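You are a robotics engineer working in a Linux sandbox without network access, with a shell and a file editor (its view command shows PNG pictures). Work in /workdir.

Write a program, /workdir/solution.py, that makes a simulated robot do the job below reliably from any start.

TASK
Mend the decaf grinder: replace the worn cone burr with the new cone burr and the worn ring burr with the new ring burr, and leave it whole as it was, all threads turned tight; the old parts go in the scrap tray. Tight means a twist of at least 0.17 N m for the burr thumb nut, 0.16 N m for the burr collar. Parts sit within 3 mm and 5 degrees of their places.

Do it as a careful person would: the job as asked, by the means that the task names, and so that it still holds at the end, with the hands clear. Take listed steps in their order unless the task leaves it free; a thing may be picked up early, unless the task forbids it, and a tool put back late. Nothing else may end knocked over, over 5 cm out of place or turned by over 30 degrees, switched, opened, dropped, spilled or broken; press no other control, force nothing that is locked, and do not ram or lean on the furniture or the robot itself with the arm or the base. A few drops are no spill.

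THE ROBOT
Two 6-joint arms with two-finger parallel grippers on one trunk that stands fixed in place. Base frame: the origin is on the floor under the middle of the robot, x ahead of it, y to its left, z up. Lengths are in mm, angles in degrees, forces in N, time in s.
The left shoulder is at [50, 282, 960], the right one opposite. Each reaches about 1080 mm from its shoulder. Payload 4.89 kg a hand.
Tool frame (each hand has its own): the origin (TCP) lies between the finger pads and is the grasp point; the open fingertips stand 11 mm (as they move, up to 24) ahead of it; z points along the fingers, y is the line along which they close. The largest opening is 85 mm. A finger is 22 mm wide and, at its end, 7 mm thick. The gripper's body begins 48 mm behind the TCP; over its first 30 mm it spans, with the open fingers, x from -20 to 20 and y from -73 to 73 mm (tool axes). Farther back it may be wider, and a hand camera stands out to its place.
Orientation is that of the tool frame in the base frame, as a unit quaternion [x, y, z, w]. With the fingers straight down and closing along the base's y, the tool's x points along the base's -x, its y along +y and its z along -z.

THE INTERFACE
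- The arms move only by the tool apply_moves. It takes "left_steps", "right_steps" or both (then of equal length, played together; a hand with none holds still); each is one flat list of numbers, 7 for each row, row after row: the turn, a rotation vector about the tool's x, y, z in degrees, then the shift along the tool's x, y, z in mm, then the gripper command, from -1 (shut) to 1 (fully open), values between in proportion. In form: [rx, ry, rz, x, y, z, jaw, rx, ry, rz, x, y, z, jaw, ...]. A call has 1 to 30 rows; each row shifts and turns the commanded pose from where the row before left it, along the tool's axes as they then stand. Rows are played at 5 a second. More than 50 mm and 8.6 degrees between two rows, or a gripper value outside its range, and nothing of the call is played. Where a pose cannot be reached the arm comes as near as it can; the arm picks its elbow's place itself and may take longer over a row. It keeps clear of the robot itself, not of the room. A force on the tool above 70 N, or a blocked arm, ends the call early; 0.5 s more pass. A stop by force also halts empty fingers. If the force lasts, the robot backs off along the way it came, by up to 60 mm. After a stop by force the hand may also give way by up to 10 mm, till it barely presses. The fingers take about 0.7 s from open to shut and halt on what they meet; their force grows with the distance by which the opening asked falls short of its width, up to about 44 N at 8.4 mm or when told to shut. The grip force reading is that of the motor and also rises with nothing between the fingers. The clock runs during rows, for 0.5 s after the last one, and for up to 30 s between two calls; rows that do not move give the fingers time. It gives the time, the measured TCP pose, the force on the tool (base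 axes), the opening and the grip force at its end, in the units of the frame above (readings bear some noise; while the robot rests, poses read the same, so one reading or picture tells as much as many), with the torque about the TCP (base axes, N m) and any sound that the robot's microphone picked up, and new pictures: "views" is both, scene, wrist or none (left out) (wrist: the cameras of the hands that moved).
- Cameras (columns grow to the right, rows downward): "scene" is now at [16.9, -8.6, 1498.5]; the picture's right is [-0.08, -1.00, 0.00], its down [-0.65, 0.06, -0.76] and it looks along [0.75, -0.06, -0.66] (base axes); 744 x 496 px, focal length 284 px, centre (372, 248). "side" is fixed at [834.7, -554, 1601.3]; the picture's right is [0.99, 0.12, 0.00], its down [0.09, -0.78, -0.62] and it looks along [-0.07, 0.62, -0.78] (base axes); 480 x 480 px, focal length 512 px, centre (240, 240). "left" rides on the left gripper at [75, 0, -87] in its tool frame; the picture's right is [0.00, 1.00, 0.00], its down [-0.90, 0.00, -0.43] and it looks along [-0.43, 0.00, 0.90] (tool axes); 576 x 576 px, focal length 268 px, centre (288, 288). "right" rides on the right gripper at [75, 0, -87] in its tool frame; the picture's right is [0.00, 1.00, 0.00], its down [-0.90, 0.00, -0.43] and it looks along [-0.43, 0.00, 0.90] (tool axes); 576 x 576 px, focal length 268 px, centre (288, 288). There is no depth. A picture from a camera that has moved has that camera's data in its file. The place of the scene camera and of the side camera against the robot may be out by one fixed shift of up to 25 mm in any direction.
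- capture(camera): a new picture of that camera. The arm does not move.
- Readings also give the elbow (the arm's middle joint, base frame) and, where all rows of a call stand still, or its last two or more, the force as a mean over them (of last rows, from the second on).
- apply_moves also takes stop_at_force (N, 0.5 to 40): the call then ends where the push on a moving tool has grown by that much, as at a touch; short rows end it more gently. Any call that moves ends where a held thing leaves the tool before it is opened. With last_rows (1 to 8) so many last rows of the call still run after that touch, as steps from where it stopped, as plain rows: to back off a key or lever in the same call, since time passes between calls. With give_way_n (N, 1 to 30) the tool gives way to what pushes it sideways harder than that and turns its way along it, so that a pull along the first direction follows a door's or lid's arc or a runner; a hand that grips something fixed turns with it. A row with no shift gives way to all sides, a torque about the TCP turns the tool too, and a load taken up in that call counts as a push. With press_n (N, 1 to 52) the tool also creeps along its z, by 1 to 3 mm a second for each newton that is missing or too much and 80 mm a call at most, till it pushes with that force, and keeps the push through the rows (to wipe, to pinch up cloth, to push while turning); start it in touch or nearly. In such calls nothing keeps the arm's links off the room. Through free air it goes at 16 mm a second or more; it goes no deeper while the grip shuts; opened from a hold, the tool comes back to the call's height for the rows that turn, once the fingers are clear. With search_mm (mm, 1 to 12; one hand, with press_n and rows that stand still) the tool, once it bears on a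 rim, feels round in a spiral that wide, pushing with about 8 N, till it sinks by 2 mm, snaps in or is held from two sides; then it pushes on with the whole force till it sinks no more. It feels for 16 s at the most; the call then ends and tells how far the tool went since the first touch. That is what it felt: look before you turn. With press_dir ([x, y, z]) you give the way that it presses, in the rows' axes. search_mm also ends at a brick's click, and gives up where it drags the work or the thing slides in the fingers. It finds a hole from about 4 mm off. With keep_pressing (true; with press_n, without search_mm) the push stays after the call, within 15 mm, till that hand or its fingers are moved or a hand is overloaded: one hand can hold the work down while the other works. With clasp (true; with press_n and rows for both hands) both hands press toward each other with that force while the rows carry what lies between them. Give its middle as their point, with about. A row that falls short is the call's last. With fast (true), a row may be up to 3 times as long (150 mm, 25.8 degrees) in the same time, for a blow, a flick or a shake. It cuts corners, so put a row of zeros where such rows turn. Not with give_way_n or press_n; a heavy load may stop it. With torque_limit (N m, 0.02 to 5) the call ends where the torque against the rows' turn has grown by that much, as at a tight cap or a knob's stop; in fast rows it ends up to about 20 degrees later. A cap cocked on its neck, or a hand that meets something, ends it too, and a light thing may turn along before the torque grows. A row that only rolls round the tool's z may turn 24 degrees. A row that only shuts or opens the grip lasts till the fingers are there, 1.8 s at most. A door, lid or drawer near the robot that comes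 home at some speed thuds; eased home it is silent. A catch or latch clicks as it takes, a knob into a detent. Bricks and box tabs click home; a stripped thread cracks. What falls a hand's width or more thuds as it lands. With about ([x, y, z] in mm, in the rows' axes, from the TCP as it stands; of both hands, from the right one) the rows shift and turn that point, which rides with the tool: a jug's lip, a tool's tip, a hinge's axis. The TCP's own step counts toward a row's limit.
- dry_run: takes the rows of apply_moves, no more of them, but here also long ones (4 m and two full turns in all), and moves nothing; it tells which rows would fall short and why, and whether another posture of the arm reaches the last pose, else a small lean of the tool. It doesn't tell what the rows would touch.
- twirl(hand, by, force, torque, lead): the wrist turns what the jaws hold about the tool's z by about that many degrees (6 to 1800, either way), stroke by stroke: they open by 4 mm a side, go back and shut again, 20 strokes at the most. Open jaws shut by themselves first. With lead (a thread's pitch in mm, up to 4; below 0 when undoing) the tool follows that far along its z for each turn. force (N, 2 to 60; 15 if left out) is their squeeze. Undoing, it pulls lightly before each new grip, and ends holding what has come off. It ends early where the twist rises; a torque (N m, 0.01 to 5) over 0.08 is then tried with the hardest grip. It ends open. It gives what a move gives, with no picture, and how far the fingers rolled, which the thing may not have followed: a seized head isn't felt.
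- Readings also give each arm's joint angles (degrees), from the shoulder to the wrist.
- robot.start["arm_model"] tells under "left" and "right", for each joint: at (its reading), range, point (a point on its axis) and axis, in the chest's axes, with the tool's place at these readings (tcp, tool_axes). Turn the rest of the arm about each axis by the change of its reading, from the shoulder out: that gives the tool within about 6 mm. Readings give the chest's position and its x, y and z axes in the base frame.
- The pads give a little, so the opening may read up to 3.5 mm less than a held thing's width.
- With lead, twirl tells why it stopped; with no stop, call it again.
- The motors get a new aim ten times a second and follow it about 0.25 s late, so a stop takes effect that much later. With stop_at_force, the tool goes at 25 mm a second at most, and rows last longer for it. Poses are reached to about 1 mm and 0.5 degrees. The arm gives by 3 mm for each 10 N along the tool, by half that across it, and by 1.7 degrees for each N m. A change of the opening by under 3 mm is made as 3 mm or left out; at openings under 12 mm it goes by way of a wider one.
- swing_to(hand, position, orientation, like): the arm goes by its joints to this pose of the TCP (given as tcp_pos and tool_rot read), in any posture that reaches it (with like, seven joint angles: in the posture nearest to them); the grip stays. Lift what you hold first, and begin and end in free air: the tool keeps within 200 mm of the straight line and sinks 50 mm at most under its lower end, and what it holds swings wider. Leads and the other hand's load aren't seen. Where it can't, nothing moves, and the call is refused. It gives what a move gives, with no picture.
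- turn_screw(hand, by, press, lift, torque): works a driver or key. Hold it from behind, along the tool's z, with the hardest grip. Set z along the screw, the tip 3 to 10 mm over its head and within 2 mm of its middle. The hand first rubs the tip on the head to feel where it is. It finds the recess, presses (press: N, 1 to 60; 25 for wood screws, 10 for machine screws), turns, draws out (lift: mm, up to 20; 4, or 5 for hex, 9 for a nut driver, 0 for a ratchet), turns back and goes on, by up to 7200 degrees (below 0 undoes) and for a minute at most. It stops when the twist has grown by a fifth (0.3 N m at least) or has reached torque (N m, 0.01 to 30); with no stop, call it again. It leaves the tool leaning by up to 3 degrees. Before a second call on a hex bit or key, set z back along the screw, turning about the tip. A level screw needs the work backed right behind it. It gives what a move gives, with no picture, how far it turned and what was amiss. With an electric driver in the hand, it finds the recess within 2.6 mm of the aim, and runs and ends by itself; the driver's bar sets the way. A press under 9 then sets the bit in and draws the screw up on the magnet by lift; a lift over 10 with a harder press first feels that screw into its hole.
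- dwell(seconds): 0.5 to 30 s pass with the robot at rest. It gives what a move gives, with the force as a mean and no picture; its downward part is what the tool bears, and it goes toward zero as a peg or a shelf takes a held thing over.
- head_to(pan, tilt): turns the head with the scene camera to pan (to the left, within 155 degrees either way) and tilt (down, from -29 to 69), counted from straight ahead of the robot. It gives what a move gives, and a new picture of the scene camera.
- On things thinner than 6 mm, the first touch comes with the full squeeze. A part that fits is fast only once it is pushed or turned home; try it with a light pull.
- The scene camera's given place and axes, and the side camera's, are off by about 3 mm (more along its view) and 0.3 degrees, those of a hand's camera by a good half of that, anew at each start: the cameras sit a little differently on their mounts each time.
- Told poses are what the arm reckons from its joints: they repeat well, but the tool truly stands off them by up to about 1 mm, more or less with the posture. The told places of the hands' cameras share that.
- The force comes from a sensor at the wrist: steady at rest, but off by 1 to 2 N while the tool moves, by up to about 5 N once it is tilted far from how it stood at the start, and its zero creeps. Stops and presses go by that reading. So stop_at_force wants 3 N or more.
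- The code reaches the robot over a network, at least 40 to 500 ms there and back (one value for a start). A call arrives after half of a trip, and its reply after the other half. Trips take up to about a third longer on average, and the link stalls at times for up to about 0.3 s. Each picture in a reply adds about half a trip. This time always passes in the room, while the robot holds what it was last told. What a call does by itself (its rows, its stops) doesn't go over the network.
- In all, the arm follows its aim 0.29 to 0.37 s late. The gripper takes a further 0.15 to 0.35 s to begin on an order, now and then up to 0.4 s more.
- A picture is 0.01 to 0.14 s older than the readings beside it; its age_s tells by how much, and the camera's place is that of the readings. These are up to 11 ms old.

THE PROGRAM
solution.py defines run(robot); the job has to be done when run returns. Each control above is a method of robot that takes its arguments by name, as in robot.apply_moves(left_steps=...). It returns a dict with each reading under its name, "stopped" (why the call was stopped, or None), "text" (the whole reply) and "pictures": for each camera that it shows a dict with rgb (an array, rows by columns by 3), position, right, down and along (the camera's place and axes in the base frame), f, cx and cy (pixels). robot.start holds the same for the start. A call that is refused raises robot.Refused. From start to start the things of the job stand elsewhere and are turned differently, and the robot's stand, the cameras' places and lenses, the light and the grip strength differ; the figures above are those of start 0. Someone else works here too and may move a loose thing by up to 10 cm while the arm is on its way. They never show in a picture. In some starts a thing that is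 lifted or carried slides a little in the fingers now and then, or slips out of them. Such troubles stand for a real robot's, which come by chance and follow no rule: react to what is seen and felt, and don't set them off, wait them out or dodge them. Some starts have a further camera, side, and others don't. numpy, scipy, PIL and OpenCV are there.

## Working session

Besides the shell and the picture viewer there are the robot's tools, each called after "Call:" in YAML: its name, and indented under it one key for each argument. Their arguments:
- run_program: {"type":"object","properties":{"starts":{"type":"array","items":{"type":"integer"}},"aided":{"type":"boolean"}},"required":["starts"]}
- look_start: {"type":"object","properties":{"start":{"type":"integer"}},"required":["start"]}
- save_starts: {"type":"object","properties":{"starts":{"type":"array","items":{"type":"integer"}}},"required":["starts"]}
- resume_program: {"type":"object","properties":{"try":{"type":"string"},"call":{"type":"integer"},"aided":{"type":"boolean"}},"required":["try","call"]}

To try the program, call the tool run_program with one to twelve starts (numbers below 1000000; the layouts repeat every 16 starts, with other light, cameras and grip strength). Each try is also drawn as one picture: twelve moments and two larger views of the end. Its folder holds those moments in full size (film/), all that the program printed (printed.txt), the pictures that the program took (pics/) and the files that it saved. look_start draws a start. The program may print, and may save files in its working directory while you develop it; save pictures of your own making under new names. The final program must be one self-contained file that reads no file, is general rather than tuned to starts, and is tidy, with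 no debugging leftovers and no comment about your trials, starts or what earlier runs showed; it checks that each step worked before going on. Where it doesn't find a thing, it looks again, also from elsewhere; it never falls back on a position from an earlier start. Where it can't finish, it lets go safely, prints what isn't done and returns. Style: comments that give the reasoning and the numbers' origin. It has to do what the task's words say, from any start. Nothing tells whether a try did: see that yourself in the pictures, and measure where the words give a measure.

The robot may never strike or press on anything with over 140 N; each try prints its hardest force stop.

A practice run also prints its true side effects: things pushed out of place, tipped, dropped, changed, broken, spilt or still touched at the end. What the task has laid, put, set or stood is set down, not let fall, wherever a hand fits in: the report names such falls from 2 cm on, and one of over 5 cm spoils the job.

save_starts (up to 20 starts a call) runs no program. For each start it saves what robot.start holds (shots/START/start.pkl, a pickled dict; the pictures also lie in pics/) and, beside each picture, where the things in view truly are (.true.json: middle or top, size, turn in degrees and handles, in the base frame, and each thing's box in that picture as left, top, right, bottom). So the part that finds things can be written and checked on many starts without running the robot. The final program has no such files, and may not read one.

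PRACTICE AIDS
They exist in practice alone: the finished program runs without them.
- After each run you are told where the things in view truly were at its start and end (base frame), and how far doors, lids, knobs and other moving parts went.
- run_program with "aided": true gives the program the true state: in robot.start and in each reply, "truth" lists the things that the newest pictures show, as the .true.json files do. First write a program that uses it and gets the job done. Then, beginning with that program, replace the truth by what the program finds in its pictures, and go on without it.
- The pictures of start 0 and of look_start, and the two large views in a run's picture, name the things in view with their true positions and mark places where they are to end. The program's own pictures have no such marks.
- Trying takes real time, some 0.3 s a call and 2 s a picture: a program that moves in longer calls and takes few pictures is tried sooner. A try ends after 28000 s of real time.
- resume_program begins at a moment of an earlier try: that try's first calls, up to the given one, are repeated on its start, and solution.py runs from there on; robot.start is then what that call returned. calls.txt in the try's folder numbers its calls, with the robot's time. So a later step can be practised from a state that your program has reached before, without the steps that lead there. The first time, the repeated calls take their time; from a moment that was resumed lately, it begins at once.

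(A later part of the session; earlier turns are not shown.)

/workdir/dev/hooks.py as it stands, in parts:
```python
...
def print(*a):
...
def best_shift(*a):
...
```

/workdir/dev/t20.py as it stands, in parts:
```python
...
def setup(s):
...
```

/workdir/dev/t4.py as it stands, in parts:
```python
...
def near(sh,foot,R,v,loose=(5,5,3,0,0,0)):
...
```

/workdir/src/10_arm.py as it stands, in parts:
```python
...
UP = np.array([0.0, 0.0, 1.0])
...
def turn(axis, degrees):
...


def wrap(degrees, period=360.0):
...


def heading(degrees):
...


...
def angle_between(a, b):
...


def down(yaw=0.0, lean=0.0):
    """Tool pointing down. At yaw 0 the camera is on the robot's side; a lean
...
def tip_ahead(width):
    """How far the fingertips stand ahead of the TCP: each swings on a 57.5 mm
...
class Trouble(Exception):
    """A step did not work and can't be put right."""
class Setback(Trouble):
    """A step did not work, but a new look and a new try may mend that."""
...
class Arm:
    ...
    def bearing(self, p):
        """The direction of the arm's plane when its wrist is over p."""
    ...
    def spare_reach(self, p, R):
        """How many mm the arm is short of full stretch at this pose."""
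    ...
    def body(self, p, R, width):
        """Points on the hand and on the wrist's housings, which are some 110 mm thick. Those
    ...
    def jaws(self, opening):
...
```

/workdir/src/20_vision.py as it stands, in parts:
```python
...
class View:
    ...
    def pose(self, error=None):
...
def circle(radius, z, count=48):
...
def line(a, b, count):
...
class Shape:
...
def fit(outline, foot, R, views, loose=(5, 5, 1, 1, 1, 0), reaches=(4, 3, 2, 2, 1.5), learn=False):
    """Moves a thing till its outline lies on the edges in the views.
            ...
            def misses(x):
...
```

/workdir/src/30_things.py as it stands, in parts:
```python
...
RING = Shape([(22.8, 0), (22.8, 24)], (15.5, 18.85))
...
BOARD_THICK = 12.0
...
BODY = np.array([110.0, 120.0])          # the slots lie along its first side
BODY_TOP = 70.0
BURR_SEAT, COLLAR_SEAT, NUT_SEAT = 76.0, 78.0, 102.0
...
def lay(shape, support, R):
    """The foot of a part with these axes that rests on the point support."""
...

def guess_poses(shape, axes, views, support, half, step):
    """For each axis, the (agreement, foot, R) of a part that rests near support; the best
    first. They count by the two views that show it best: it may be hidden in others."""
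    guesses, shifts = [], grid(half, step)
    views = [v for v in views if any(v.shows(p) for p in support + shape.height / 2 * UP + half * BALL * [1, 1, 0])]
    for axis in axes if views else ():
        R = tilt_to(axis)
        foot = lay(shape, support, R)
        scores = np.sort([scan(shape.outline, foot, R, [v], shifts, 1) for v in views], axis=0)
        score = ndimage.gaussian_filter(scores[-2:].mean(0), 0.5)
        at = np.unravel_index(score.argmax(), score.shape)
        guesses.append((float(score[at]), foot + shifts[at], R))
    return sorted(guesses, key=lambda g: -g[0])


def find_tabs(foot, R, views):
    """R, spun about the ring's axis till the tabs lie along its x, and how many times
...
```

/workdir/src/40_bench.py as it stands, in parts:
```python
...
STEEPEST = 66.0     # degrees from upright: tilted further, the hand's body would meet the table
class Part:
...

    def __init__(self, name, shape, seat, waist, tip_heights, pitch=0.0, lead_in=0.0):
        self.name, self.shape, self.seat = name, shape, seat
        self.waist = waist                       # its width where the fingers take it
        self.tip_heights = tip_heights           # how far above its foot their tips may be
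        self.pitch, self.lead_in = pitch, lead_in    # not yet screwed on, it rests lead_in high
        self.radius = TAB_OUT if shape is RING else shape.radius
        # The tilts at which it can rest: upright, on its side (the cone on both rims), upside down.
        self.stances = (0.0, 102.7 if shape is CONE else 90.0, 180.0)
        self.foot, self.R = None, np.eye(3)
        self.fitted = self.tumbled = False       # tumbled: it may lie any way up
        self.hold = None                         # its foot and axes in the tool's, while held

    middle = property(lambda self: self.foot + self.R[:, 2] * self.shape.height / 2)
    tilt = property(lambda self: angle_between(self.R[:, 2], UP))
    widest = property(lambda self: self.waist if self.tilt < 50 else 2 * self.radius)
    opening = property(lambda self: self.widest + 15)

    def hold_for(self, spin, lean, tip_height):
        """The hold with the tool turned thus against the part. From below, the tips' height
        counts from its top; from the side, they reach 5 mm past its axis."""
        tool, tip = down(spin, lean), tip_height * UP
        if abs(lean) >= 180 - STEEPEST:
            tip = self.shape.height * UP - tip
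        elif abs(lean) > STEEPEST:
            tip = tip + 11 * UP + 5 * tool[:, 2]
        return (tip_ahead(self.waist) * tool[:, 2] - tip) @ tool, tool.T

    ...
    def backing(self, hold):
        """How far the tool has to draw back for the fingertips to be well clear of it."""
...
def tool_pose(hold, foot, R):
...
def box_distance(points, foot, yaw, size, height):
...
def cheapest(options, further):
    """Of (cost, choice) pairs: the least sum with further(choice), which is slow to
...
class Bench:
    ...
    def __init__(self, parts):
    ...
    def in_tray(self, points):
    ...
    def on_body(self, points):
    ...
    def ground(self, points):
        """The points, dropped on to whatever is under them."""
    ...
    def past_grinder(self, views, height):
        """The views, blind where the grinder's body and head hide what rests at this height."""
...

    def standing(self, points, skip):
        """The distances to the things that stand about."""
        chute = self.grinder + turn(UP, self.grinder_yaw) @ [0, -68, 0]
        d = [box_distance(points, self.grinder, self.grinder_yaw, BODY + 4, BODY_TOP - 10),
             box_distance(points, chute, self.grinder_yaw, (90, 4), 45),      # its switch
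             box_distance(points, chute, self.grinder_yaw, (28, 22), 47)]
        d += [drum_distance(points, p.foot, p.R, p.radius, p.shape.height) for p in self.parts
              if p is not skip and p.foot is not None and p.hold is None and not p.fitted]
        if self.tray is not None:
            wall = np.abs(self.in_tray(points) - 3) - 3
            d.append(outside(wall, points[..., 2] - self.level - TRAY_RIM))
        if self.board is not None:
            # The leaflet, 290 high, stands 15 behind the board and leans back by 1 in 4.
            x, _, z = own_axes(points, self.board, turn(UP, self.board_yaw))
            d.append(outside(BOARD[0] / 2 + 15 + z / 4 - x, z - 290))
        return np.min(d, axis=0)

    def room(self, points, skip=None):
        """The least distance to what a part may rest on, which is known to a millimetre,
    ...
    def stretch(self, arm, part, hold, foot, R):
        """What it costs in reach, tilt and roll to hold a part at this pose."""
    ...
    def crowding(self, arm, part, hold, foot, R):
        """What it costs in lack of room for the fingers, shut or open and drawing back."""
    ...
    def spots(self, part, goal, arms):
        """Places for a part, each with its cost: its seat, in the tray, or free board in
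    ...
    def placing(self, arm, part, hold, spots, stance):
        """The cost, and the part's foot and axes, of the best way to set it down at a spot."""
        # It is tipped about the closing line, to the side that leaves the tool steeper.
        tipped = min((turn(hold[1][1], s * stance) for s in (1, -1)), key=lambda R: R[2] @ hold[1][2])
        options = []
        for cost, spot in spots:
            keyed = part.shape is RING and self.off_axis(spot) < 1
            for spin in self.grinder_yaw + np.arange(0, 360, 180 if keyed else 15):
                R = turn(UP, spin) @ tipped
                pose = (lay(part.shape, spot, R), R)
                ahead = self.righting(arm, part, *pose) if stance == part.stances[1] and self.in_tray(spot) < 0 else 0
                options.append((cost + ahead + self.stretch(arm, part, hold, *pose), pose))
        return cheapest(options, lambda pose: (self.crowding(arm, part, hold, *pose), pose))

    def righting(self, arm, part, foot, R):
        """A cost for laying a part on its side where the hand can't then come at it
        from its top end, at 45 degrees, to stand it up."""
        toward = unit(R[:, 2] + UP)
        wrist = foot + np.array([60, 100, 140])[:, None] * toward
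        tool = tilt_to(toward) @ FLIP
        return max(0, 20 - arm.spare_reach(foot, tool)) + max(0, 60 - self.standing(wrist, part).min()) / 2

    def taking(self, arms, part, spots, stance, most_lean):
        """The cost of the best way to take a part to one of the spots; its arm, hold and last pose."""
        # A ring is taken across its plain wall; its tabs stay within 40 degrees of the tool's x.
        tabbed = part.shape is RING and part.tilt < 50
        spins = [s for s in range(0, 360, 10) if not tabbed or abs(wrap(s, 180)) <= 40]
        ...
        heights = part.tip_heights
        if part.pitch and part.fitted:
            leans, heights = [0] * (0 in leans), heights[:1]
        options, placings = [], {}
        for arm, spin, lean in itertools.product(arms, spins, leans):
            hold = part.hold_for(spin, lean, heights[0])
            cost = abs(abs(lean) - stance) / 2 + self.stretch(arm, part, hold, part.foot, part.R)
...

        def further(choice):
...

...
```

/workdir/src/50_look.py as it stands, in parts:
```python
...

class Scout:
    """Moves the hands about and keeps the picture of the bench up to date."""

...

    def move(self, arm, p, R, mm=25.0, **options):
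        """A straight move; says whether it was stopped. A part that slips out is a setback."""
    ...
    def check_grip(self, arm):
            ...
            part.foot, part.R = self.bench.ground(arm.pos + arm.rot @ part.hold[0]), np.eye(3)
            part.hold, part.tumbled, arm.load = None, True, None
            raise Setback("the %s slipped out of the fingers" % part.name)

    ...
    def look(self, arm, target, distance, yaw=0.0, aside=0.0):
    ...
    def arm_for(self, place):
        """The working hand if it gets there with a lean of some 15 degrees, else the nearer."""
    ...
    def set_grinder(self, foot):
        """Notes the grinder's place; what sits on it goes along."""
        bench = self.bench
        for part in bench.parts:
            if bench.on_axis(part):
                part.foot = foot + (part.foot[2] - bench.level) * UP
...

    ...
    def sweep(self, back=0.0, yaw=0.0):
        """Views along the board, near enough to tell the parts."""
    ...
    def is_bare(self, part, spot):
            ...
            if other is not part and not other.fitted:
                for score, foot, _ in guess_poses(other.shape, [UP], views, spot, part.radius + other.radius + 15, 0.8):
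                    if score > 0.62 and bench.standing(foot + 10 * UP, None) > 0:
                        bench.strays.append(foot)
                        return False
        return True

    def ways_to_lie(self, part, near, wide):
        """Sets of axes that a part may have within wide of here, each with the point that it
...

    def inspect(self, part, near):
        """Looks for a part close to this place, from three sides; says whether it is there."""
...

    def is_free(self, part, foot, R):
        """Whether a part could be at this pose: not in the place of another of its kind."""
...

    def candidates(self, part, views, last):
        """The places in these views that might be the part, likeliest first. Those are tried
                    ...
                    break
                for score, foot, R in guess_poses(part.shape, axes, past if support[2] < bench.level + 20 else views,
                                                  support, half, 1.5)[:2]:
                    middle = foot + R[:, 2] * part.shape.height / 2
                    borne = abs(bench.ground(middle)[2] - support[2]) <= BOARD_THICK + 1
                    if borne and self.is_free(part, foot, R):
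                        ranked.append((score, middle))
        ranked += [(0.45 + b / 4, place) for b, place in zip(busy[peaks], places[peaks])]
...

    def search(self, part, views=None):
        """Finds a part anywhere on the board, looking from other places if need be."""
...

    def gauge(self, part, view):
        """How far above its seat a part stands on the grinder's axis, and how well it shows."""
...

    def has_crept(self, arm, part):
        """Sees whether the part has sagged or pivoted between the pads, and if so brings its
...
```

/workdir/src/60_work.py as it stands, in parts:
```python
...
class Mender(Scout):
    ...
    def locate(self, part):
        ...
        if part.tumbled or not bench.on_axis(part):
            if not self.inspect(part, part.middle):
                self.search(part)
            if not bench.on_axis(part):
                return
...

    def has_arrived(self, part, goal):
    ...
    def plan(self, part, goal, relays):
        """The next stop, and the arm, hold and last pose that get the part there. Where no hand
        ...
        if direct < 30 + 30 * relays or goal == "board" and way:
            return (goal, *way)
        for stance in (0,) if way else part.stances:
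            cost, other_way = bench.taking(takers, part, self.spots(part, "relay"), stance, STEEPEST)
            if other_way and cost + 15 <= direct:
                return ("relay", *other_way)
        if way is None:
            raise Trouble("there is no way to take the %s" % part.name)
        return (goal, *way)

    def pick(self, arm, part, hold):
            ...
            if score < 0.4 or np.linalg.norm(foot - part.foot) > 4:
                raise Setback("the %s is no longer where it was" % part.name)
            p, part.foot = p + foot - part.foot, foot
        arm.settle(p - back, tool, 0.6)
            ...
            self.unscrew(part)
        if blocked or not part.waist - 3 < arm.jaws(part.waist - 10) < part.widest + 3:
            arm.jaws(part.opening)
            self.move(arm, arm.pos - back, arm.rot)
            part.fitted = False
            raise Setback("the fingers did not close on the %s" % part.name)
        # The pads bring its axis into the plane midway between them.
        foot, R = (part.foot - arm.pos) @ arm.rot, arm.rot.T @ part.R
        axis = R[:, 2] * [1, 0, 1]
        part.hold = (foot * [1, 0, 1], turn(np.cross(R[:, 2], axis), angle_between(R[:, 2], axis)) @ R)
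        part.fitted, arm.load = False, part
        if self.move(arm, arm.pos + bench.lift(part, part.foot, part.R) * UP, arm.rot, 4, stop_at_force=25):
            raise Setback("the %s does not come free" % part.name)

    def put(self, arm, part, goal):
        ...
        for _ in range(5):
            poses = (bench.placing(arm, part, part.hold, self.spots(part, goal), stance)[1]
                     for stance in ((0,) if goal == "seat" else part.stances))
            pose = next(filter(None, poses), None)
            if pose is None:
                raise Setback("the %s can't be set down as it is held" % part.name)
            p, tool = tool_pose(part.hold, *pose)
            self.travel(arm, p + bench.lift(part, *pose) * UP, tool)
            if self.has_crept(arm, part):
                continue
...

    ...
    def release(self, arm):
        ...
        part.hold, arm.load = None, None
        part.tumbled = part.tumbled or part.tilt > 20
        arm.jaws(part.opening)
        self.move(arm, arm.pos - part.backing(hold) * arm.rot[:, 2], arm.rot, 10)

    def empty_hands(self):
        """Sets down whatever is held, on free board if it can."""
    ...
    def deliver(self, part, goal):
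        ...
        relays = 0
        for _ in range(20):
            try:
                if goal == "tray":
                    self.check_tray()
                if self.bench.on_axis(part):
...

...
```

View /tmp/a.png

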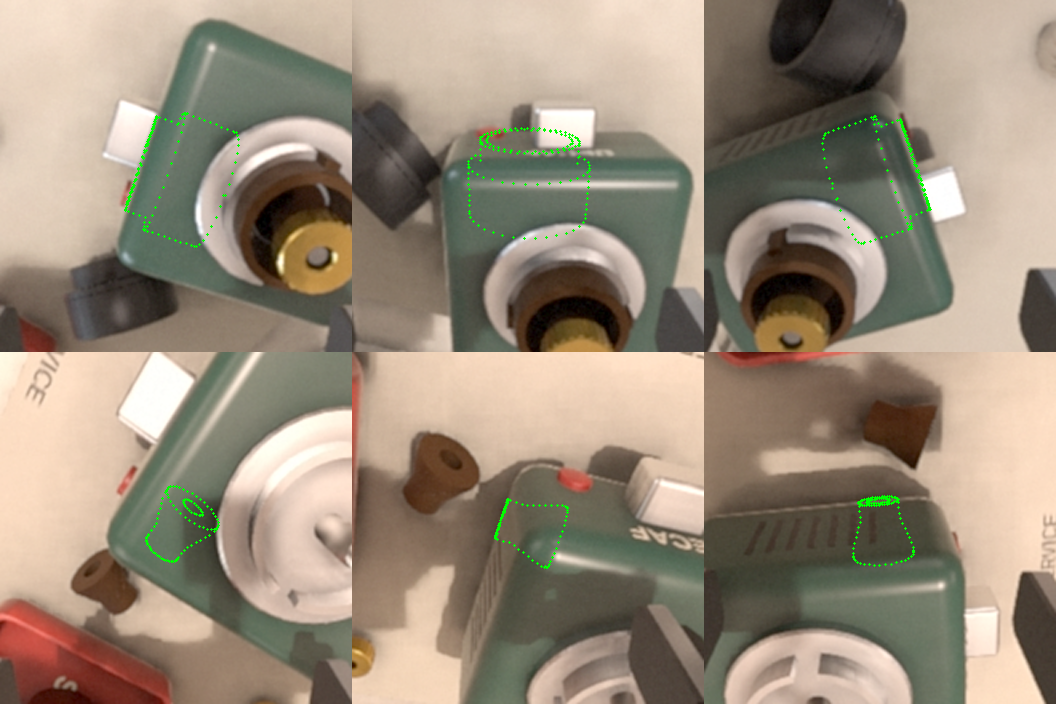

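```bash
cd /workdir; cp -r src backup/src_018; python - <<'E'
import re
def sub(f,a,b,n=1):
    s=open(f).read(); assert s.count(a)>=1,(f,a); assert n==0 or s.count(a)==n,(f,a,s.count(a)); open(f,'w').write(s.replace(a,b))
T='src/30_things.py';B='src/40_bench.py';L='src/50_look.py';W='src/60_work.py'
sub(T,'''def guess_poses(shape, axes, views, support, half, step):
    """For each axis, the (agreement, foot, R) of a part that rests near support; the best
    first. They count by the two views that show it best: it may be hidden in others."""''',
'''def guess_poses(shape, axes, views, support, half, step, vacant):
    """For each axis, the (agreement, foot, R) of a part that rests near support with its middle
    in a vacant place; the best first. They count by the two views that show it best: it may
    be hidden in others."""''')
sub(T,'''        score = ndimage.gaussian_filter(scores[-2:].mean(0), 0.5)
''','''        score = ndimage.gaussian_filter(scores[-2:].mean(0), 0.5) * vacant(foot + axis * shape.height / 2 + shifts)
''')

sub(B,'''    def __init__(self, name, shape, seat, waist, tip_heights, pitch=0.0, lead_in=0.0):
        self.name, self.shape, self.seat = name, shape, seat
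        self.waist = waist                       # its width where the fingers take it
''','''    def __init__(self, name, shape, seat, girth, tip_heights, pitch=0.0, lead_in=0.0):
        self.name, self.shape, self.seat = name, shape, seat
        self.girth = girth                       # its width where the fingers take it
''')
sub(B,'''        self.hold = None                         # its foot and axes in the tool's, while held
''','''        self.hold = None                         # its foot and axes in the tool's, while held
        self.endwise = False                     # it is being taken by its two end faces
        self.misses = []                         # places where it seemed to be, but wasn't got
''')
sub(B,'''    widest = property(lambda self: self.waist if self.tilt < 50 else 2 * self.radius)
''','''    waist = property(lambda self: self.shape.height if self.endwise else self.girth)
    widest = property(lambda self: self.waist if self.endwise or self.tilt < 50 else 2 * self.radius)
''')
sub(B,'''        tool, tip = down(spin, lean), tip_height * UP
        if abs(lean) >= 180 - STEEPEST:
''','''        tool, tip = down(spin, lean), tip_height * UP
        if self.endwise:
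            tool = tool @ turn(UP, 90)
            tip = self.shape.height / 2 * UP + 4 * tool[:, 2]
        elif abs(lean) >= 180 - STEEPEST:
''')
sub(B,'''counts from its top; from the side, they reach 5 mm past its axis."""''','''counts from its top; from the side, they reach a little past its axis."""''')
sub(B,'''    def standing(self, points, skip):''','''    def vacant(self, part, middles):
        """Whether a part could have its middle at these points: not in the grinder's body, in
        another loose part, or in its own like. Parts of different kinds nest on the grinder."""
        least = min(part.radius, part.shape.height / 2) - 7          # the body's corners are rounded
        free = box_distance(middles, self.grinder, self.grinder_yaw, BODY, BODY_TOP) > least
        for other in self.parts:
            if other is not part and other.foot is not None and (other.shape is part.shape or not other.fitted):
                free = free & (np.linalg.norm(middles - other.middle, axis=-1) > part.shape.height / 2)
        return free

    def standing(self, points, skip):''')
sub(B,'''        # It is tipped about the closing line, to the side that leaves the tool steeper.
        tipped = min((turn(hold[1][1], s * stance) for s in (1, -1)), key=lambda R: R[2] @ hold[1][2])
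''','''        # It is tipped about the tool's axis that lies across it, to the side that leaves the tool steeper.
        across = hold[1][0 if part.endwise else 1]
        tipped = min((turn(across, s * stance) for s in (1, -1)), key=lambda R: R[2] @ hold[1][2])
''')
sub(B,'''            leans, heights = [0] * (0 in leans), heights[:1]
''','''            leans, heights = [0] * (0 in leans), heights[:1]
        elif part.endwise:
            leans, heights = [-90, 90], heights[:1]
''')

s=open(L).read()
a=s.index('    def inspect(self, part, near):'); b=s.index('    def candidates(')
s=s[:a]+'''    def look_round(self, place, distance, aside=0.0):
        """Three views of a place; from its open side if it is in the lee of the grinder's body."""
        bench, arm, middle = self.bench, self.arm_for(place), 0.0
        if -45 < bench.on_body(place) < 0:
            x, y, _ = bench.grinder - place
            middle = np.clip(wrap(np.degrees(np.arctan2(y, x)) - arm.bearing(place)), -85, 85)
        return [self.look(arm, place, distance, middle + yaw, aside) for yaw in (-70, 0, 70)]

    def inspect(self, part, near):
        """Looks for a part close to this place. Returns how well its outline fits at best, that
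        pose, and the views. A place where it was missed before counts for less."""
        bench, shape, vacant = self.bench, part.shape, functools.partial(self.bench.vacant, part)
        seen = self.look_round(near + max(bench.ground(near)[2] + shape.height / 2 - near[2], 0) * UP, 60)
        best = (0.0, None, None, seen)
        for axes, support in self.ways_to_lie(part, near, part.radius + 15):
            views = bench.past_grinder(seen, support[2])
            for _, foot, R in guess_poses(shape, axes, views, support, 22, 0.8 if len(axes) == 1 else 1.0, vacant)[:4]:
                square = abs(R[2, 2]) > 0.999 and support[2] < bench.level + BURR_SEAT
                loose = (3, 3, 0.5, 0, 0, 0) if square else (3, 3, 3, 8, 8, 8)
                foot, R, _ = fit(shape.outline, foot, R, views, loose, (5, 4, 3, 2, 1.5))
                middle = foot + R[:, 2] * shape.height / 2
                doubt = 0.1 * sum(np.linalg.norm(middle - miss) < 12 for miss in part.misses)
                score = best_shift(shape.outline, foot, R, views, 0, 1)[1] + 0.03 * square - doubt
                if vacant(middle):
                    best = max(best, (score, foot, R, views), key=lambda b: b[0])
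            if best[0] > PLAIN:
                break
        return best

'''+s[b:]
a=s.index('    def search(self, part'); b=s.index('    def gauge(')
s=s[:a]+'''    def leads(self, part, views):
        """Lists of places where a part may be, ever further afield, each with the fit that
        is to be believed if none of them shows it plainly."""
        last = None if part.foot is None else part.middle
        if last is not None:
            yield [last], PLAIN
        if part.tumbled:
            yield self.candidates(part, self.look_round(self.bench.ground(last), 150, 25), last), FAIR
        yield self.candidates(part, views or self.sweep(), last), FAIR
        part.tumbled = True
        for back, yaw in ((70, 60), (-70, -60)):
            yield self.candidates(part, self.sweep(back, yaw), last), FAIR - 0.04

    def search(self, part, views=None):
        """Finds a part, where it was last or anywhere on the table, and notes its pose."""
        best = (0.0,)
        for places, enough in self.leads(part, views):
            for place in places:
                try:
                    best = max(best, self.inspect(part, place), key=lambda b: b[0])
                except Setback as why:
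                    print("passing over a place:", why)
                if best[0] > (PLAIN if part.tumbled else FAIR):
                    enough = 0.0
                    break
            if best[0] > enough:
                _, foot, R, views = best
                part.foot, part.R = foot, find_tabs(foot, R, views)[0] if part.shape is RING else R
                part.tumbled = part.tumbled and part.tilt > 1
                self.bench.strays = [s for s in self.bench.strays if np.linalg.norm(s - foot) > 45]
                return
        raise Trouble("the %s was not found where a hand can take it" % part.name)

'''+s[b:]
open(L,'w').write(s)
sub(L,'''class Scout:
''','''# How well an outline agrees with the edges: a part in plain view gives 0.7 to 0.9. One that is
# half hidden gives less, as does, among the many poses of a fallen part, a fit by chance.
PLAIN, FAIR = 0.68, 0.55


class Scout:
''')
sub(L,'''                for score, foot, R in guess_poses(part.shape, axes, past if support[2] < bench.level + 20 else views,
                                                  support, half, 1.5)[:2]:
                    middle = foot + R[:, 2] * part.shape.height / 2
                    borne = abs(bench.ground(middle)[2] - support[2]) <= BOARD_THICK + 1
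                    if borne and self.is_free(part, foot, R):
''','''                shown = past if support[2] < bench.level + 20 else views
                for score, foot, R in guess_poses(part.shape, axes, shown, support, half, 1.5, vacant)[:2]:
                    middle = foot + R[:, 2] * part.shape.height / 2
                    if abs(bench.ground(middle)[2] - support[2]) <= BOARD_THICK + 1:
''')
sub(L,'''        bench = self.bench
        past = bench.past_grinder(views, bench.level)
''','''        bench, vacant = self.bench, functools.partial(self.bench.vacant, part)
        past = bench.past_grinder(views, bench.level)
''')
sub(L,'''                for score, foot, _ in guess_poses(other.shape, [UP], views, spot, part.radius + other.radius + 15, 0.8):
                    if score > 0.62 and bench.standing(foot + 10 * UP, None) > 0:
                        bench.strays.append(foot)
                        return False
''','''                for score, foot, _ in guess_poses(other.shape, [UP], views, spot, part.radius + other.radius + 15, 0.8,
                                                  lambda middles: bench.standing(middles, None) > 0):
                    if score > 0.62:
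                        bench.strays.append(foot)
                        return False
''')
sub(L,'''            part.hold, part.tumbled, arm.load = None, True, None
''','''            part.hold, part.tumbled, part.endwise, arm.load = None, True, False, None
''')

sub(W,'''            if not self.inspect(part, part.middle):
                self.search(part)
''','''            self.search(part)
''')
sub(W,'''        if way is None:
            raise Trouble("there is no way to take the %s" % part.name)
        return (goal, *way)
''','''        if way:
            return (goal, *way)
        if part.tilt > 50 and not part.endwise:
            part.endwise = True          # it lies along a wall, where no finger gets behind it
            return self.plan(part, goal, relays)
        part.misses.append(part.middle)
        raise Setback("there is no way to take the %s" % part.name)
''')
sub(W,'''                raise Setback("the %s is no longer where it was" % part.name)
''','''                part.misses.append(part.middle)
                raise Setback("the %s is no longer where it was" % part.name)
''')
sub(W,'''            part.fitted = False
            raise Setback("the fingers did not close on the %s" % part.name)
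        # The pads bring its axis into the plane midway between them.
        foot, R = (part.foot - arm.pos) @ arm.rot, arm.rot.T @ part.R
        axis = R[:, 2] * [1, 0, 1]
        part.hold = (foot * [1, 0, 1], turn(np.cross(R[:, 2], axis), angle_between(R[:, 2], axis)) @ R)
        part.fitted, arm.load = False, part
''','''            part.fitted = False
            part.misses.append(part.middle)
            raise Setback("the fingers did not close on the %s" % part.name)
        # The pads square it up midway between them; along them it stays where it was.
        part.hold = ((part.foot - arm.pos) @ arm.rot * [1, 0, 1] + hold[0] * [0, 1, 0], hold[1])
        part.fitted, part.misses, arm.load = False, [], part
''')
sub(W,'''        self.move(arm, arm.pos - part.backing(hold) * arm.rot[:, 2], arm.rot, 10)
''','''        self.move(arm, arm.pos - part.backing(hold) * arm.rot[:, 2], arm.rot, 10)
        part.endwise = False
''')
sub(W,'''        for _ in range(20):
            try:
''','''        for _ in range(20):
            part.endwise = False
            try:
''')
E
cat dev/t20.py
```

```text
# offline planner test: all layouts, nominal + fallen parts
from lib import *
def setup(s):
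    m=scout(start=s); b=m.bench; T=load(s)[1]
    c=np.array(T['burr collar']['centre'],float); c[2]=772
    b.grinder_yaw=T['grinder motor unit']['yaw']; m.set_grinder(c)
    b.tray=np.array([*T['scrap tray']['centre'][:2],772.]); b.tray_yaw=T['scrap tray']['yaw']+90
    b.board=np.array([*T['grinder service board']['centre'][:2],772.]); b.board_yaw=wrap(T['grinder service board']['yaw']+90,180)
    m.worker=max(m.arms,key=lambda a:a.spare_reach(c+160*UP,FLIP))
    for p in b.parts[4:]:
        t=T[p.name]; p.R=turn(UP,t['yaw']); p.foot=b.ground(np.array(t['centre'],float))
    return m
def deliver(m,p,goal):
    out=''; relays=0
    for _ in range(6):
        if m.has_arrived(p,goal): return out
        t=time.time()
        try: stop,arm,hold,pose=m.plan(p,goal,relays)
        except Trouble as e: return out+f' FAIL({p.middle.round()} ax{p.R[:,2].round(1)})'
        piv=np.degrees(np.arctan2(hold[1][0,2],-hold[1][2,2]))
        out+=f' {stop[0]}{arm.name[0].upper()}{abs(piv):.0f}'+(f'[{time.time()-t:.0f}s]' if time.time()-t>8 else '')
        p.foot,p.R=pose; p.fitted=stop=='seat'; relays+=stop=='relay'
    return out+' LOOP'
if __name__=='__main__':
  mode=sys.argv[1]; rng=np.random.default_rng(int(sys.argv[2]))
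  for s in range(16):
    m=setup(s); b=m.bench; collar,wr,nut,wc,nc,nr=b.parts; o=[]
    for p,goal in ((collar,'board'),(wr,'tray'),(nut,'board'),(wc,'tray'),(nc,'seat'),(nut,'seat'),(nr,'seat'),(collar,'seat')):
        tag=''
        if mode!='n' and rng.random()<float(sys.argv[3]):
            base=b.grinder if p.fitted or mode=='d' and rng.random()<.5 else p.foot
            for _ in range(300):
                st=0 if mode=='m' else rng.choice(p.stances); R=turn(UP,rng.uniform(0,360))@turn([0,1,0],st)@turn(UP,rng.uniform(0,360))
                at=b.ground(base+heading(rng.uniform(0,360))*rng.uniform(30,100 if mode=='m' else 130)); foot=lay(p.shape,at,R)
                pts=np.concatenate([circle(r,z,24)[0] for r,z in p.shape.profile])@R.T+foot
                a,c=b.room(pts,p)
                if a>-0.5 and c>1 and (mode=='d' or (not p.fitted and b.on_board(at)>p.radius and b.on_body(at)<0)): p.foot,p.R,p.fitted=foot,R,False; tag=f'*{st:.0f}'+('top' if at[2]>800 else '')+f'/{c:.0f}'; break
        o.append(p.name.replace(' burr','').replace('worn ','w').replace('new ','n')+tag+deliver(m,p,goal))
    print(s,m.worker.name[0],'|'.join(x for x in o if mode=='n' or '*' in x or 'FAIL' in x),flush=True)
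```

```bash
cd /workdir; cat > dev/t22.py <<'E'
# offline planner test: parts lying against the body / tray walls
from t20 import *
def deliver(m,p,goal):
    out=''; relays=0
    for _ in range(7):
        p.endwise=False
        if m.has_arrived(p,goal): return out
        try: stop,arm,hold,pose=m.plan(p,goal,relays)
        except Trouble as e: return out+f' FAIL(body{-m.bench.on_body(p.middle):.0f} tray{-m.bench.in_tray(p.middle):.0f} x{p.middle[0]:.0f} own{(p.middle-m.bench.grinder)@turn(UP,m.bench.grinder_yaw)})'
        out+=f' {stop[0]}{arm.name[0].upper()}'+'E'*p.endwise
        p.foot,p.R=pose; p.fitted=stop=='seat'; relays+=stop=='relay'
    return out+' LOOP'
rng=np.random.default_rng(int(sys.argv[1])); np.set_printoptions(precision=0)
for s in range(int(sys.argv[1]),16,4):
    for k in range(5):
        m=setup(s); b=m.bench; collar,wr,nut,wc,nc,nr=b.parts
        for q in b.parts: q.fitted=False
        for q in (collar,wr,nut,wc): q.foot=None
        p,goal=[(nut,'seat'),(nc,'seat'),(nr,'seat'),(collar,'seat'),(wc,'tray')][k]
        for _ in range(3000):
            R=turn(UP,rng.uniform(0,360))@turn([0,1,0],p.stances[1])@turn(UP,rng.uniform(0,360))
            at=b.ground(b.grinder+heading(rng.uniform(0,360))*rng.uniform(60,130)); foot=lay(p.shape,at,R)
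            pts=np.concatenate([circle(r,z,24)[0] for r,z in p.shape.profile])@R.T+foot
            a,c=b.room(pts,p)
            if a>-0.5 and -2<c<1 and at[2]<790: break
        p.foot,p.R=foot,R
        print(s,p.name[:9],deliver(m,p,goal),flush=True)
E
cd dev; nproc; for i in 0 1 2 3; do (timeout 560 python t22.py $i > /tmp/o$i.txt 2>&1 &) ; done; sleep 5; while pgrep -f t22.py >/dev/null; do sleep 3; done; cat /tmp/o[0-3].txt | paste - - - - - | cut -c1-330
```

```text
2
0 nut  FAIL(body16 tray31 x812 own[ 43. -76.  13.])	0 new cone   rR rL sR	0 new ring   rL sR	0 collar  rL sR	0 worn cone  FAIL(body23 tray15 x850 own[ 78. -55.  12.])
4 nut  FAIL(body23 tray13 x782 own[ 78. -49.  13.])	4 new cone   FAIL(body17 tray158 x743 own[-72. -41.  12.])	4 new ring   rL rL sR	4 collar  sR	4 worn cone  tR
8 nut  rL rL sR	8 new cone   FAIL(body19 tray160 x745 own[-38. -79.  12.])	8 new ring   rLE rL sR	8 collar  rR sR	8 worn cone  tR
12 nut  FAIL(body25 tray53 x799 own[ 18. -85.  13.])	12 new cone   FAIL(body18 tray112 x796 own[-41. -78.  12.])	12 new ring   rR sR	12 collar  rL rL sR	12 worn cone  FAIL(body14 tray144 x823 own[-69. -47.  12.])
1 nut  FAIL(body45 tray190 x836 own[-100.   32.   13.])	1 new cone   rR rL sR	1 new ring   FAIL(body30 tray-7 x767 own[ 85. -53.  27.])	1 collar  rL rL sR	1 worn cone  FAIL(body17 tray175 x861 own[-72.  55.  12.])
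5 nut  FAIL(body11 tray179 x844 own[ 8. 71. 13.])	5 new cone   rL rL rL rL rL rL rL LOOP	5 new ring   rL rL sL	5 collar  sL	5 worn cone  FAIL(body60 tray55 x760 own[115. -27.  12.])
9 nut  FAIL(body14 tray24 x932 own[69. 48. 13.])	9 new cone   FAIL(body20 tray19 x918 own[75. 34. 12.])	9 new ring   rR sR	9 collar  rR sR	9 worn cone  tR
13 nut  rR rL sL	13 new cone   rL rR sL	13 new ring   rR sL	13 collar  rR sL	13 worn cone  FAIL(body24 tray239 x759 own[-46. -84.  12.])
2 nut  rL rL sL	2 new cone   rR sL	2 new ring   rRE rL sL	2 collar  rR sL	2 worn cone  FAIL(body18 tray31 x794 own[73.  3. 12.])
6 nut  FAIL(body10 tray157 x888 own[65. 60. 13.])	6 new cone   FAIL(body18 tray197 x893 own[24. 78. 12.])	6 new ring   FAIL(body23 tray138 x879 own[78. 46. 23.])	6 collar  rL sR	6 worn cone  FAIL(body21 tray261 x873 own[-58.  81.  12.])
10 nut  FAIL(body26 tray67 x752 own[ 17. -86.  13.])	10 new cone   rRE rR sR	10 new ring   rR sR	10 collar  rR sR	10 worn cone  FAIL(body18 tray38 x763 own[ 45. -78.  12.])
14 nut  FAIL(body16 tray151 x774 own[-71. -25.  13.])	14 new cone   FAIL(body14 tray88 x871 own[66. 70. 12.])	14 new ring   FAIL(body24 tray33 x717 own[ 47. -84.  23.])	14 collar  rL rL sR	14 worn cone  FAIL(body15 tray29 x725 own[ 50. -75.  12.])
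3 nut  FAIL(body26 tray8 x865 own[ 81. -57.  13.])	3 new cone   FAIL(body18 tray135 x782 own[-73. -48.  12.])	3 new ring   rRE rR sR	3 collar  rL sR	3 worn cone  FAIL(body20 tray80 x920 own[75. 15. 12.])
7 nut  FAIL(body13 tray133 x760 own[-29. -73.  13.])	7 new cone   FAIL(body17 tray194 x900 own[-29.  77.  12.])	7 new ring   rLE rL sR	7 collar  rL sR	7 worn cone  FAIL(body16 tray210 x891 own[-50.  76.  12.])
11 nut  FAIL(body14 tray165 x782 own[-69.  15.  13.])	11 new cone   FAIL(body14 tray42 x846 own[69. 33. 12.])	11 new ring   rL sR	11 collar  rR rR sR	11 worn cone  FAIL(body14 tray75 x880 own[59. 73. 12.])
15 nut  FAIL(body15 tray157 x696 own[ 35. -75.  13.])	15 new cone   FAIL(body13 tray225 x856 own[-61.  72.  12.])	15 new ring   rR sL	15 collar  FAIL(body34 tray270 x751 own[-89. -39.  30.])	15 worn cone  FAIL(body12 tray136 x696 own[ 57. -72.  12.])
```

```bash
cd /workdir; python - <<'E'
def sub(f,a,b,n=1):
    s=open(f).read(); assert s.count(a)>=1,(f,a); assert n==0 or s.count(a)==n,(f,a,s.count(a)); open(f,'w').write(s.replace(a,b))
T='src/30_things.py';B='src/40_bench.py';L='src/50_look.py';W='src/60_work.py'
sub(B,'''        self.endwise = False                     # it is being taken by its two end faces
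''','''        self.span = None                         # its width in a rough grip, while that is used
''')
sub(B,'''    waist = property(lambda self: self.shape.height if self.endwise else self.girth)
    widest = property(lambda self: self.waist if self.endwise or self.tilt < 50 else 2 * self.radius)
    opening = property(lambda self: self.widest + 15)
''','''    waist = property(lambda self: self.span or self.girth)
    widest = property(lambda self: self.waist if self.span or self.tilt < 50 else 2 * self.radius)
    opening = property(lambda self: self.widest + (8 if self.span else 15))
''')
sub(B,'''        if self.endwise:
            tool = tool @ turn(UP, 90)
            tip = self.shape.height / 2 * UP + 4 * tool[:, 2]
        elif abs(lean) >= 180 - STEEPEST:
''','''        if abs(lean) >= 180 - STEEPEST:
''')
sub(B,'they reach a little past its axis','they reach 5 mm past its axis')
sub(B,'''        # It is tipped about the tool's axis that lies across it, to the side that leaves the tool steeper.
        across = hold[1][0 if part.endwise else 1]
''','''        # It is tipped to the side that leaves the tool steepest; if in line with it, about the closing line.
        across = np.cross(UP, hold[1][2]) + 1e-3 * hold[1][1]
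''')
sub(B,'''        elif part.endwise:
            leans, heights = [-90, 90], heights[:1]
''','')
s=open(B).read()
s+='''
    def nipping(self, arms, part):
        """A rough grip for a part in a corner: the fingertips close level on what sticks out,
        whichever way it lies. Returns the arm, the hold and the part's width there, or None."""
        rims = np.concatenate([circle(r, z - part.shape.height / 2)[0] for r, z in part.shape.profile]) @ part.R.T
        options = []
        for arm, yaw, lean, aside in itertools.product(arms, range(0, 360, 10), (0, 15, 30, 45), (0, 4, 8)):
            tool = down(yaw, lean)
            across = rims @ tool[:, 1]
            span = np.ptp(across) + 2 * (part.radius - part.shape.radius)
            p = (part.middle + down(yaw) @ [aside, (across.max() + across.min()) / 2, 0]
                 + (3 - tip_ahead(min(span, 85))) * tool[:, 2])
            hold = ((part.foot - p) @ tool, tool.T @ part.R)
            # Its least width is the surest grip: at any other it swivels as the fingers close.
            options.append((2 * aside + span + self.stretch(arm, part, hold, part.foot, part.R), (arm, hold, span)))

        def further(choice):
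            arm, hold, part.span = choice
            cost = self.crowding(arm, part, hold, part.foot, part.R)
            part.span = None
            return cost, choice

        return cheapest([option for option in options if option[1][2] < 77], further)[1]
'''
open(B,'w').write(s)
sub(L,"part.hold, part.tumbled, part.endwise, arm.load = None, True, False, None","part.hold, part.tumbled, part.span, arm.load = None, True, None, None")
sub(W,'''        if part.tilt > 50 and not part.endwise:
            part.endwise = True          # it lies along a wall, where no finger gets behind it
            return self.plan(part, goal, relays)
        part.misses.append(part.middle)
        raise Setback("there is no way to take the %s" % part.name)
''','''        nip = None if part.fitted else bench.nipping(takers, part)
        if nip is None:
            part.misses.append(part.middle)
            raise Setback("there is no way to take the %s" % part.name)
        arm, hold, part.span = nip
        return "relay", arm, hold, self.setting_down(arm, part, hold, "relay")

    def setting_down(self, arm, part, hold, goal):
        """The pose in which to leave a part: upright if that can be; from a rough grip, as it lay."""
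        stances = part.stances[:1] if goal == "seat" else part.stances
        for stance in sorted(stances, key=lambda s: abs(s - part.tilt) if part.span else s):
            pose = self.bench.placing(arm, part, hold, self.spots(part, goal), stance)[1]
            if pose:
                return pose
        raise Setback("the %s can't be set down as it is held" % part.name)
''')
sub(W,'''            poses = (bench.placing(arm, part, part.hold, self.spots(part, goal), stance)[1]
                     for stance in ((0,) if goal == "seat" else part.stances))
            pose = next(filter(None, poses), None)
            if pose is None:
                raise Setback("the %s can't be set down as it is held" % part.name)
''','''            pose = self.setting_down(arm, part, part.hold, goal)
''')
sub(W,'''            if self.has_crept(arm, part):''','''            if not part.span and self.has_crept(arm, part):''')
sub(W,'''        if blocked or not part.waist - 3 < arm.jaws(part.waist - 10) < part.widest + 3:''','''        if blocked or not (10 if part.span else part.waist - 3) < arm.jaws(0) < part.widest + 3:''')
sub(W,'''        part.fitted, part.misses, arm.load = False, [], part
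''','''        part.fitted, part.misses, part.span, arm.load = False, [], part.span and arm.width, part
''')
sub(W,'''        part.tumbled = part.tumbled or part.tilt > 20
''','''        part.tumbled = part.tumbled or part.tilt > 20 or part.span is not None
''')
sub(W,'''        part.endwise = False
''','''        part.span = None
''',2)
sub(W,'''        for _ in range(20):
            part.span = None
            try:
''','''        for _ in range(20):
            try:
''')
sub(W,'''        bench = self.bench
        takers = [self.worker] if part.fitted else self.arms
''','''        bench, part.span = self.bench, None
        takers = [self.worker] if part.fitted else self.arms
''')
E
sed -i "s/p.endwise=False/p.span=None/; s/'E'\*p.endwise/'E'*bool(p.span)/" dev/t22.py
cd dev; for i in 0 1; do (timeout 560 python t22.py $i > /tmp/o$i.txt 2>&1 &) ; done; sleep 5; while pgrep -f t22.py >/dev/null; do sleep 3; done; cat /tmp/o[0-1].txt | paste - - - - - | cut -c1-330
```

```text
0 nut  FAIL(body16 tray31 x812 own[ 43. -76.  13.])	0 new cone   rR rL sR	0 new ring   rL sR	0 collar  rL sR	0 worn cone  FAIL(body23 tray15 x850 own[ 78. -55.  12.])
4 nut  FAIL(body23 tray13 x782 own[ 78. -49.  13.])	4 new cone   rLE rL sR	4 new ring   rL rL sR	4 collar  sR	4 worn cone  tR
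8 nut  rL rL sR	8 new cone   rLE rR sR	8 new ring   rLE rL sR	8 collar  rR sR	8 worn cone  tR
12 nut  rRE rL sR	12 new cone   rLE rL sR	12 new ring   rR sR	12 collar  rL rL sR	12 worn cone  rLE tR
1 nut  FAIL(body45 tray190 x836 own[-100.   32.   13.])	1 new cone   rR rL sR	1 new ring   rRE rR sR	1 collar  rL rL sR	1 worn cone  rLE tR
5 nut  FAIL(body11 tray179 x844 own[ 8. 71. 13.])	5 new cone   rL rL rL rL rL rL rL LOOP	5 new ring   rL rL sL	5 collar  sL	5 worn cone  rLE tL
9 nut  rRE sR	9 new cone   rRE rR rL sR	9 new ring   rR sR	9 collar  rR sR	9 worn cone  tR
13 nut  rR rL sL	13 new cone   rL rR sL	13 new ring   rR sL	13 collar  rR sL	13 worn cone  rLE tR
```

```bash
cd /workdir/dev; cat > t23.py <<'E'
from t20 import *
np.set_printoptions(precision=1)
rng=np.random.default_rng(3)
for s in (5,1,9,14):
  for k in range(3):
    m=setup(s); b=m.bench; collar,wr,nut,wc,nc,nr=b.parts
    for q in b.parts: q.fitted=False
    for q in (collar,wr,nut,wc): q.foot=None
    p=nc
    for _ in range(3000):
        R=turn(UP,rng.uniform(0,360))@turn([0,1,0],p.stances[1])@turn(UP,rng.uniform(0,360))
        at=b.ground(b.grinder+heading(rng.uniform(0,360))*rng.uniform(80,150)); foot=lay(p.shape,at,R)
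        pts=np.concatenate([circle(r,z,24)[0] for r,z in p.shape.profile])@R.T+foot
        a,c=b.room(pts,p)
        if a>-0.5 and 5<c and at[2]<775: break
    p.foot,p.R=foot,R; relays=0; o=f'{s} {p.middle[:2]} {p.R[:,2]}'
    for _ in range(5):
        if p.fitted: break
        stop,arm,hold,pose=m.plan(p,'seat',relays); relays+=1
        p.foot,p.R=pose; p.fitted=stop=='seat'
        o+=f' | {stop}{arm.name[0]} {p.middle[:2]} {p.R[:,2]}'
    print(o,flush=True)
E
timeout 550 python t23.py
```

```text
5 [811.2 -36.5] [ 0.8  0.5 -0.2] | relayl [699. 199.] [ 1.   0.  -0.2] | relayl [699. 199.] [ 1.   0.  -0.2] | relayl [699. 199.] [ 1.   0.  -0.2] | relayl [699. 199.] [ 1.   0.  -0.2] | relayl [699. 199.] [ 1.   0.  -0.2]
5 [682.9 151.4] [-0.1 -1.  -0.2] | relayl [699. 199.] [ 1.  -0.1 -0.2] | relayl [699. 199.] [ 1.  -0.1 -0.2] | relayl [699. 199.] [ 1.  -0.1 -0.2] | relayl [699. 199.] [ 1.  -0.1 -0.2] | relayl [699. 199.] [ 1.  -0.1 -0.2]
5 [761.8 -68.5] [-0.9  0.4 -0.2] | relayr [699. 199.] [-0.8  0.6 -0.2] | relayr [699. 199.] [0. 0. 1.] | seatl [773.  78.] [0. 0. 1.]
1 [681. -92.] [ 0.8 -0.6 -0.2] | relayl [716.7  47.2] [ 0.8  0.6 -0.2] | relayl [707.6  15.5] [0. 0. 1.] | seatr [ 813. -116.] [0. 0. 1.]
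1 [ 814.7 -235.7] [ 0.4  0.9 -0.2] | relayr [707.6  15.5] [-0.1  1.  -0.2] | relayl [707.6  15.5] [0. 0. 1.] | seatr [ 813. -116.] [0. 0. 1.]
1 [844.5  20.5] [ 0.8  0.5 -0.2] | relayr [707.6  15.5] [-0.2  1.  -0.2] | relayl [707.6  15.5] [0. 0. 1.] | seatr [ 813. -116.] [0. 0. 1.]
9 [756.7 -93.7] [ 0.7  0.7 -0.2] | relayl [828.6  30.7] [-0.8 -0.5 -0.2] | relayl [828.6  30.7] [0. 0. 1.] | seatr [ 896. -100.] [0. 0. 1.]
9 [922.7  15.1] [ 1.  -0.2 -0.2] | relayl [828.6  30.7] [-0.9 -0.4 -0.2] | relayl [828.6  30.7] [0. 0. 1.] | seatr [ 896. -100.] [0. 0. 1.]
9 [932.6  26.7] [ 1.   0.1 -0.2] | relayl [828.6  30.7] [-0.9 -0.4 -0.2] | relayl [828.6  30.7] [0. 0. 1.] | seatr [ 896. -100.] [0. 0. 1.]
14 [ 678.1 -171.9] [-0.9 -0.3 -0.2] | relayr [766.  10.] [-1.  -0.2 -0.2] | relayl [734.  10.] [0. 0. 1.] | seatr [ 800. -121.] [0. 0. 1.]
14 [ 696.7 -109.2] [ 0.4 -0.9 -0.2] | relayr [766.  10.] [-0.9 -0.3 -0.2] | relayl [734.  10.] [0. 0. 1.] | seatr [ 800. -121.] [0. 0. 1.]
14 [749.   -8.7] [-0.1  1.  -0.2] | relayl [734.  10.] [0. 0. 1.] | seatr [ 800. -121.] [0. 0. 1.]
```

```bash
cd /workdir/dev; cat > t23.py <<'E'
from t20 import *
np.set_printoptions(precision=1)
m=setup(5); b=m.bench; collar,wr,nut,wc,nc,nr=b.parts
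for q in b.parts: q.fitted=False
for q in (collar,wr,nut,wc): q.foot=None
p=nc; print(b.grinder,b.tray,nr.foot,[ (round(c),s[:2].round().tolist()) for c,s in m.spots(p,'relay')][:5])
for h in range(0,360,30):
    R=turn(UP,h)@turn([0,1,0],p.stances[1]); p.foot,p.R=lay(p.shape,np.array([699,199,772.]),R),R
    c,w=b.taking(m.arms,p,m.spots(p,'relay'),0,STEEPEST)
    print(h,[round(b.righting(a,p,p.foot,p.R)) for a in m.arms],round(c) if w else None,w and (w[0].name,round(angle_between(tool_pose(w[1],p.foot,p.R)[1][:,2],-UP)),w[2][0]))
R=turn([0,1,0],p.stances[1]); p.foot,p.R=lay(p.shape,np.array([699,199,772.]),R),R
a=m.arms[0]
for spin in (0,180):
  for lean in (-60,-50,-40,40,50,60):
    hold=p.hold_for(spin,lean,18); q,t=tool_pose(hold,p.foot,p.R); s=b.stretch(a,p,hold,p.foot,p.R)
    if s<1e3: print(spin,lean,s,b.room(a.body(q,t,30),p),b.placing(a,p,hold,m.spots(p,'relay'),0)[0])
E
timeout 550 python t23.py
```

```text
[773.  78. 772.] [ 745. -159.  772.] [881. 264. 772.] [(0, [699.0, 199.0]), (5, [843.0, -41.0]), (7, [699.0, 231.0]), (8, [731.0, 199.0]), (10, [811.0, -33.0])]
0 [0, 151] None None
30 [0, 195] 85 ('left', 38, array([699., 199., 772.]))
60 [0, 191] 65 ('left', 53, array([699., 199., 772.]))
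90 [0, 140] 66 ('left', 53, array([699., 199., 772.]))
120 [0, 47] 67 ('left', 53, array([699., 199., 772.]))
150 [0, 0] 67 ('right', 53, array([699., 199., 772.]))
180 [0, 0] 68 ('left', 48, array([699., 199., 772.]))
210 [0, 0] 68 ('left', 53, array([699., 199., 772.]))
240 [8, 8] None None
270 [20, 20] None None
300 [20, 20] None None
330 [12, 77] None None
0 60 10.873820195685024 (np.float64(3.666174015828915), np.float64(16.48079600372959)) inf
```

```bash
cd /workdir; python - <<'E'
def sub(f,a,b,n=1):
    s=open(f).read(); assert s.count(a)>=1,(f,a); assert n==0 or s.count(a)==n,(f,a,s.count(a)); open(f,'w').write(s.replace(a,b))
B='src/40_bench.py'
sub(B,'''        """A cost for laying a part on its side where the hand can't then come at it
        from its top end, at 45 degrees, to stand it up."""''','''        """A cost for laying a part on its side where the hand can't then come at it from its
        top end, at 45 degrees, to stand it up. That is easiest with its top toward the robot."""''')
sub(B,'''        return max(0, 20 - arm.spare_reach(foot, tool)) + max(0, 60 - self.standing(wrist, part).min()) / 2
''','''        return (max(0, 20 - arm.spare_reach(foot, tool)) + max(0, 60 - self.standing(wrist, part).min()) / 2
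                + 15 * (1 + R[:, 2] @ heading(arm.bearing(foot))))
''')
E
cd dev; for i in 1 2; do (timeout 570 python t22.py $i > /tmp/o$i.txt 2>&1 &) ; done; sleep 5; while pgrep -f t22.py >/dev/null; do sleep 3; done; cat /tmp/o[1-2].txt | paste - - - - - | cut -c1-330
```

```text
1 nut  FAIL(body45 tray190 x836 own[-100.   32.   13.])	1 new cone   rR rL sR	1 new ring   rRE rR sR	1 collar  rR rR sR	1 worn cone  rLE tR
5 nut  FAIL(body11 tray179 x844 own[ 8. 71. 13.])	5 new cone   rL rR sL	5 new ring   rL rL sL	5 collar  sL	5 worn cone  rLE tL
9 nut  rRE rR sR	9 new cone   rRE rR rL sR	9 new ring   rR sR	9 collar  rR sR	9 worn cone  tR
13 nut  rR rL sL	13 new cone   rL rR sL	13 new ring   rR sL	13 collar  rR sL	13 worn cone  rLE tR
2 nut  rL rL sL	2 new cone   rR sL	2 new ring   rRE rL sL	2 collar  rR rL sL	2 worn cone  rRE tR
6 nut  FAIL(body10 tray157 x888 own[65. 60. 13.])	6 new cone   FAIL(body18 tray197 x893 own[24. 78. 12.])	6 new ring   FAIL(body23 tray138 x879 own[78. 46. 23.])	6 collar  rL sR	6 worn cone  rLE tR
10 nut  rRE rL sR	10 new cone   rRE rL sR	10 new ring   rR sR	10 collar  rR sR	10 worn cone  rRE tR
14 nut  rLE rR sR	14 new cone   rRE rR sR	14 new ring   FAIL(body24 tray33 x717 own[ 47. -84.  23.])	14 collar  rR rR sR	14 worn cone  FAIL(body15 tray29 x725 own[ 50. -75.  12.])
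```

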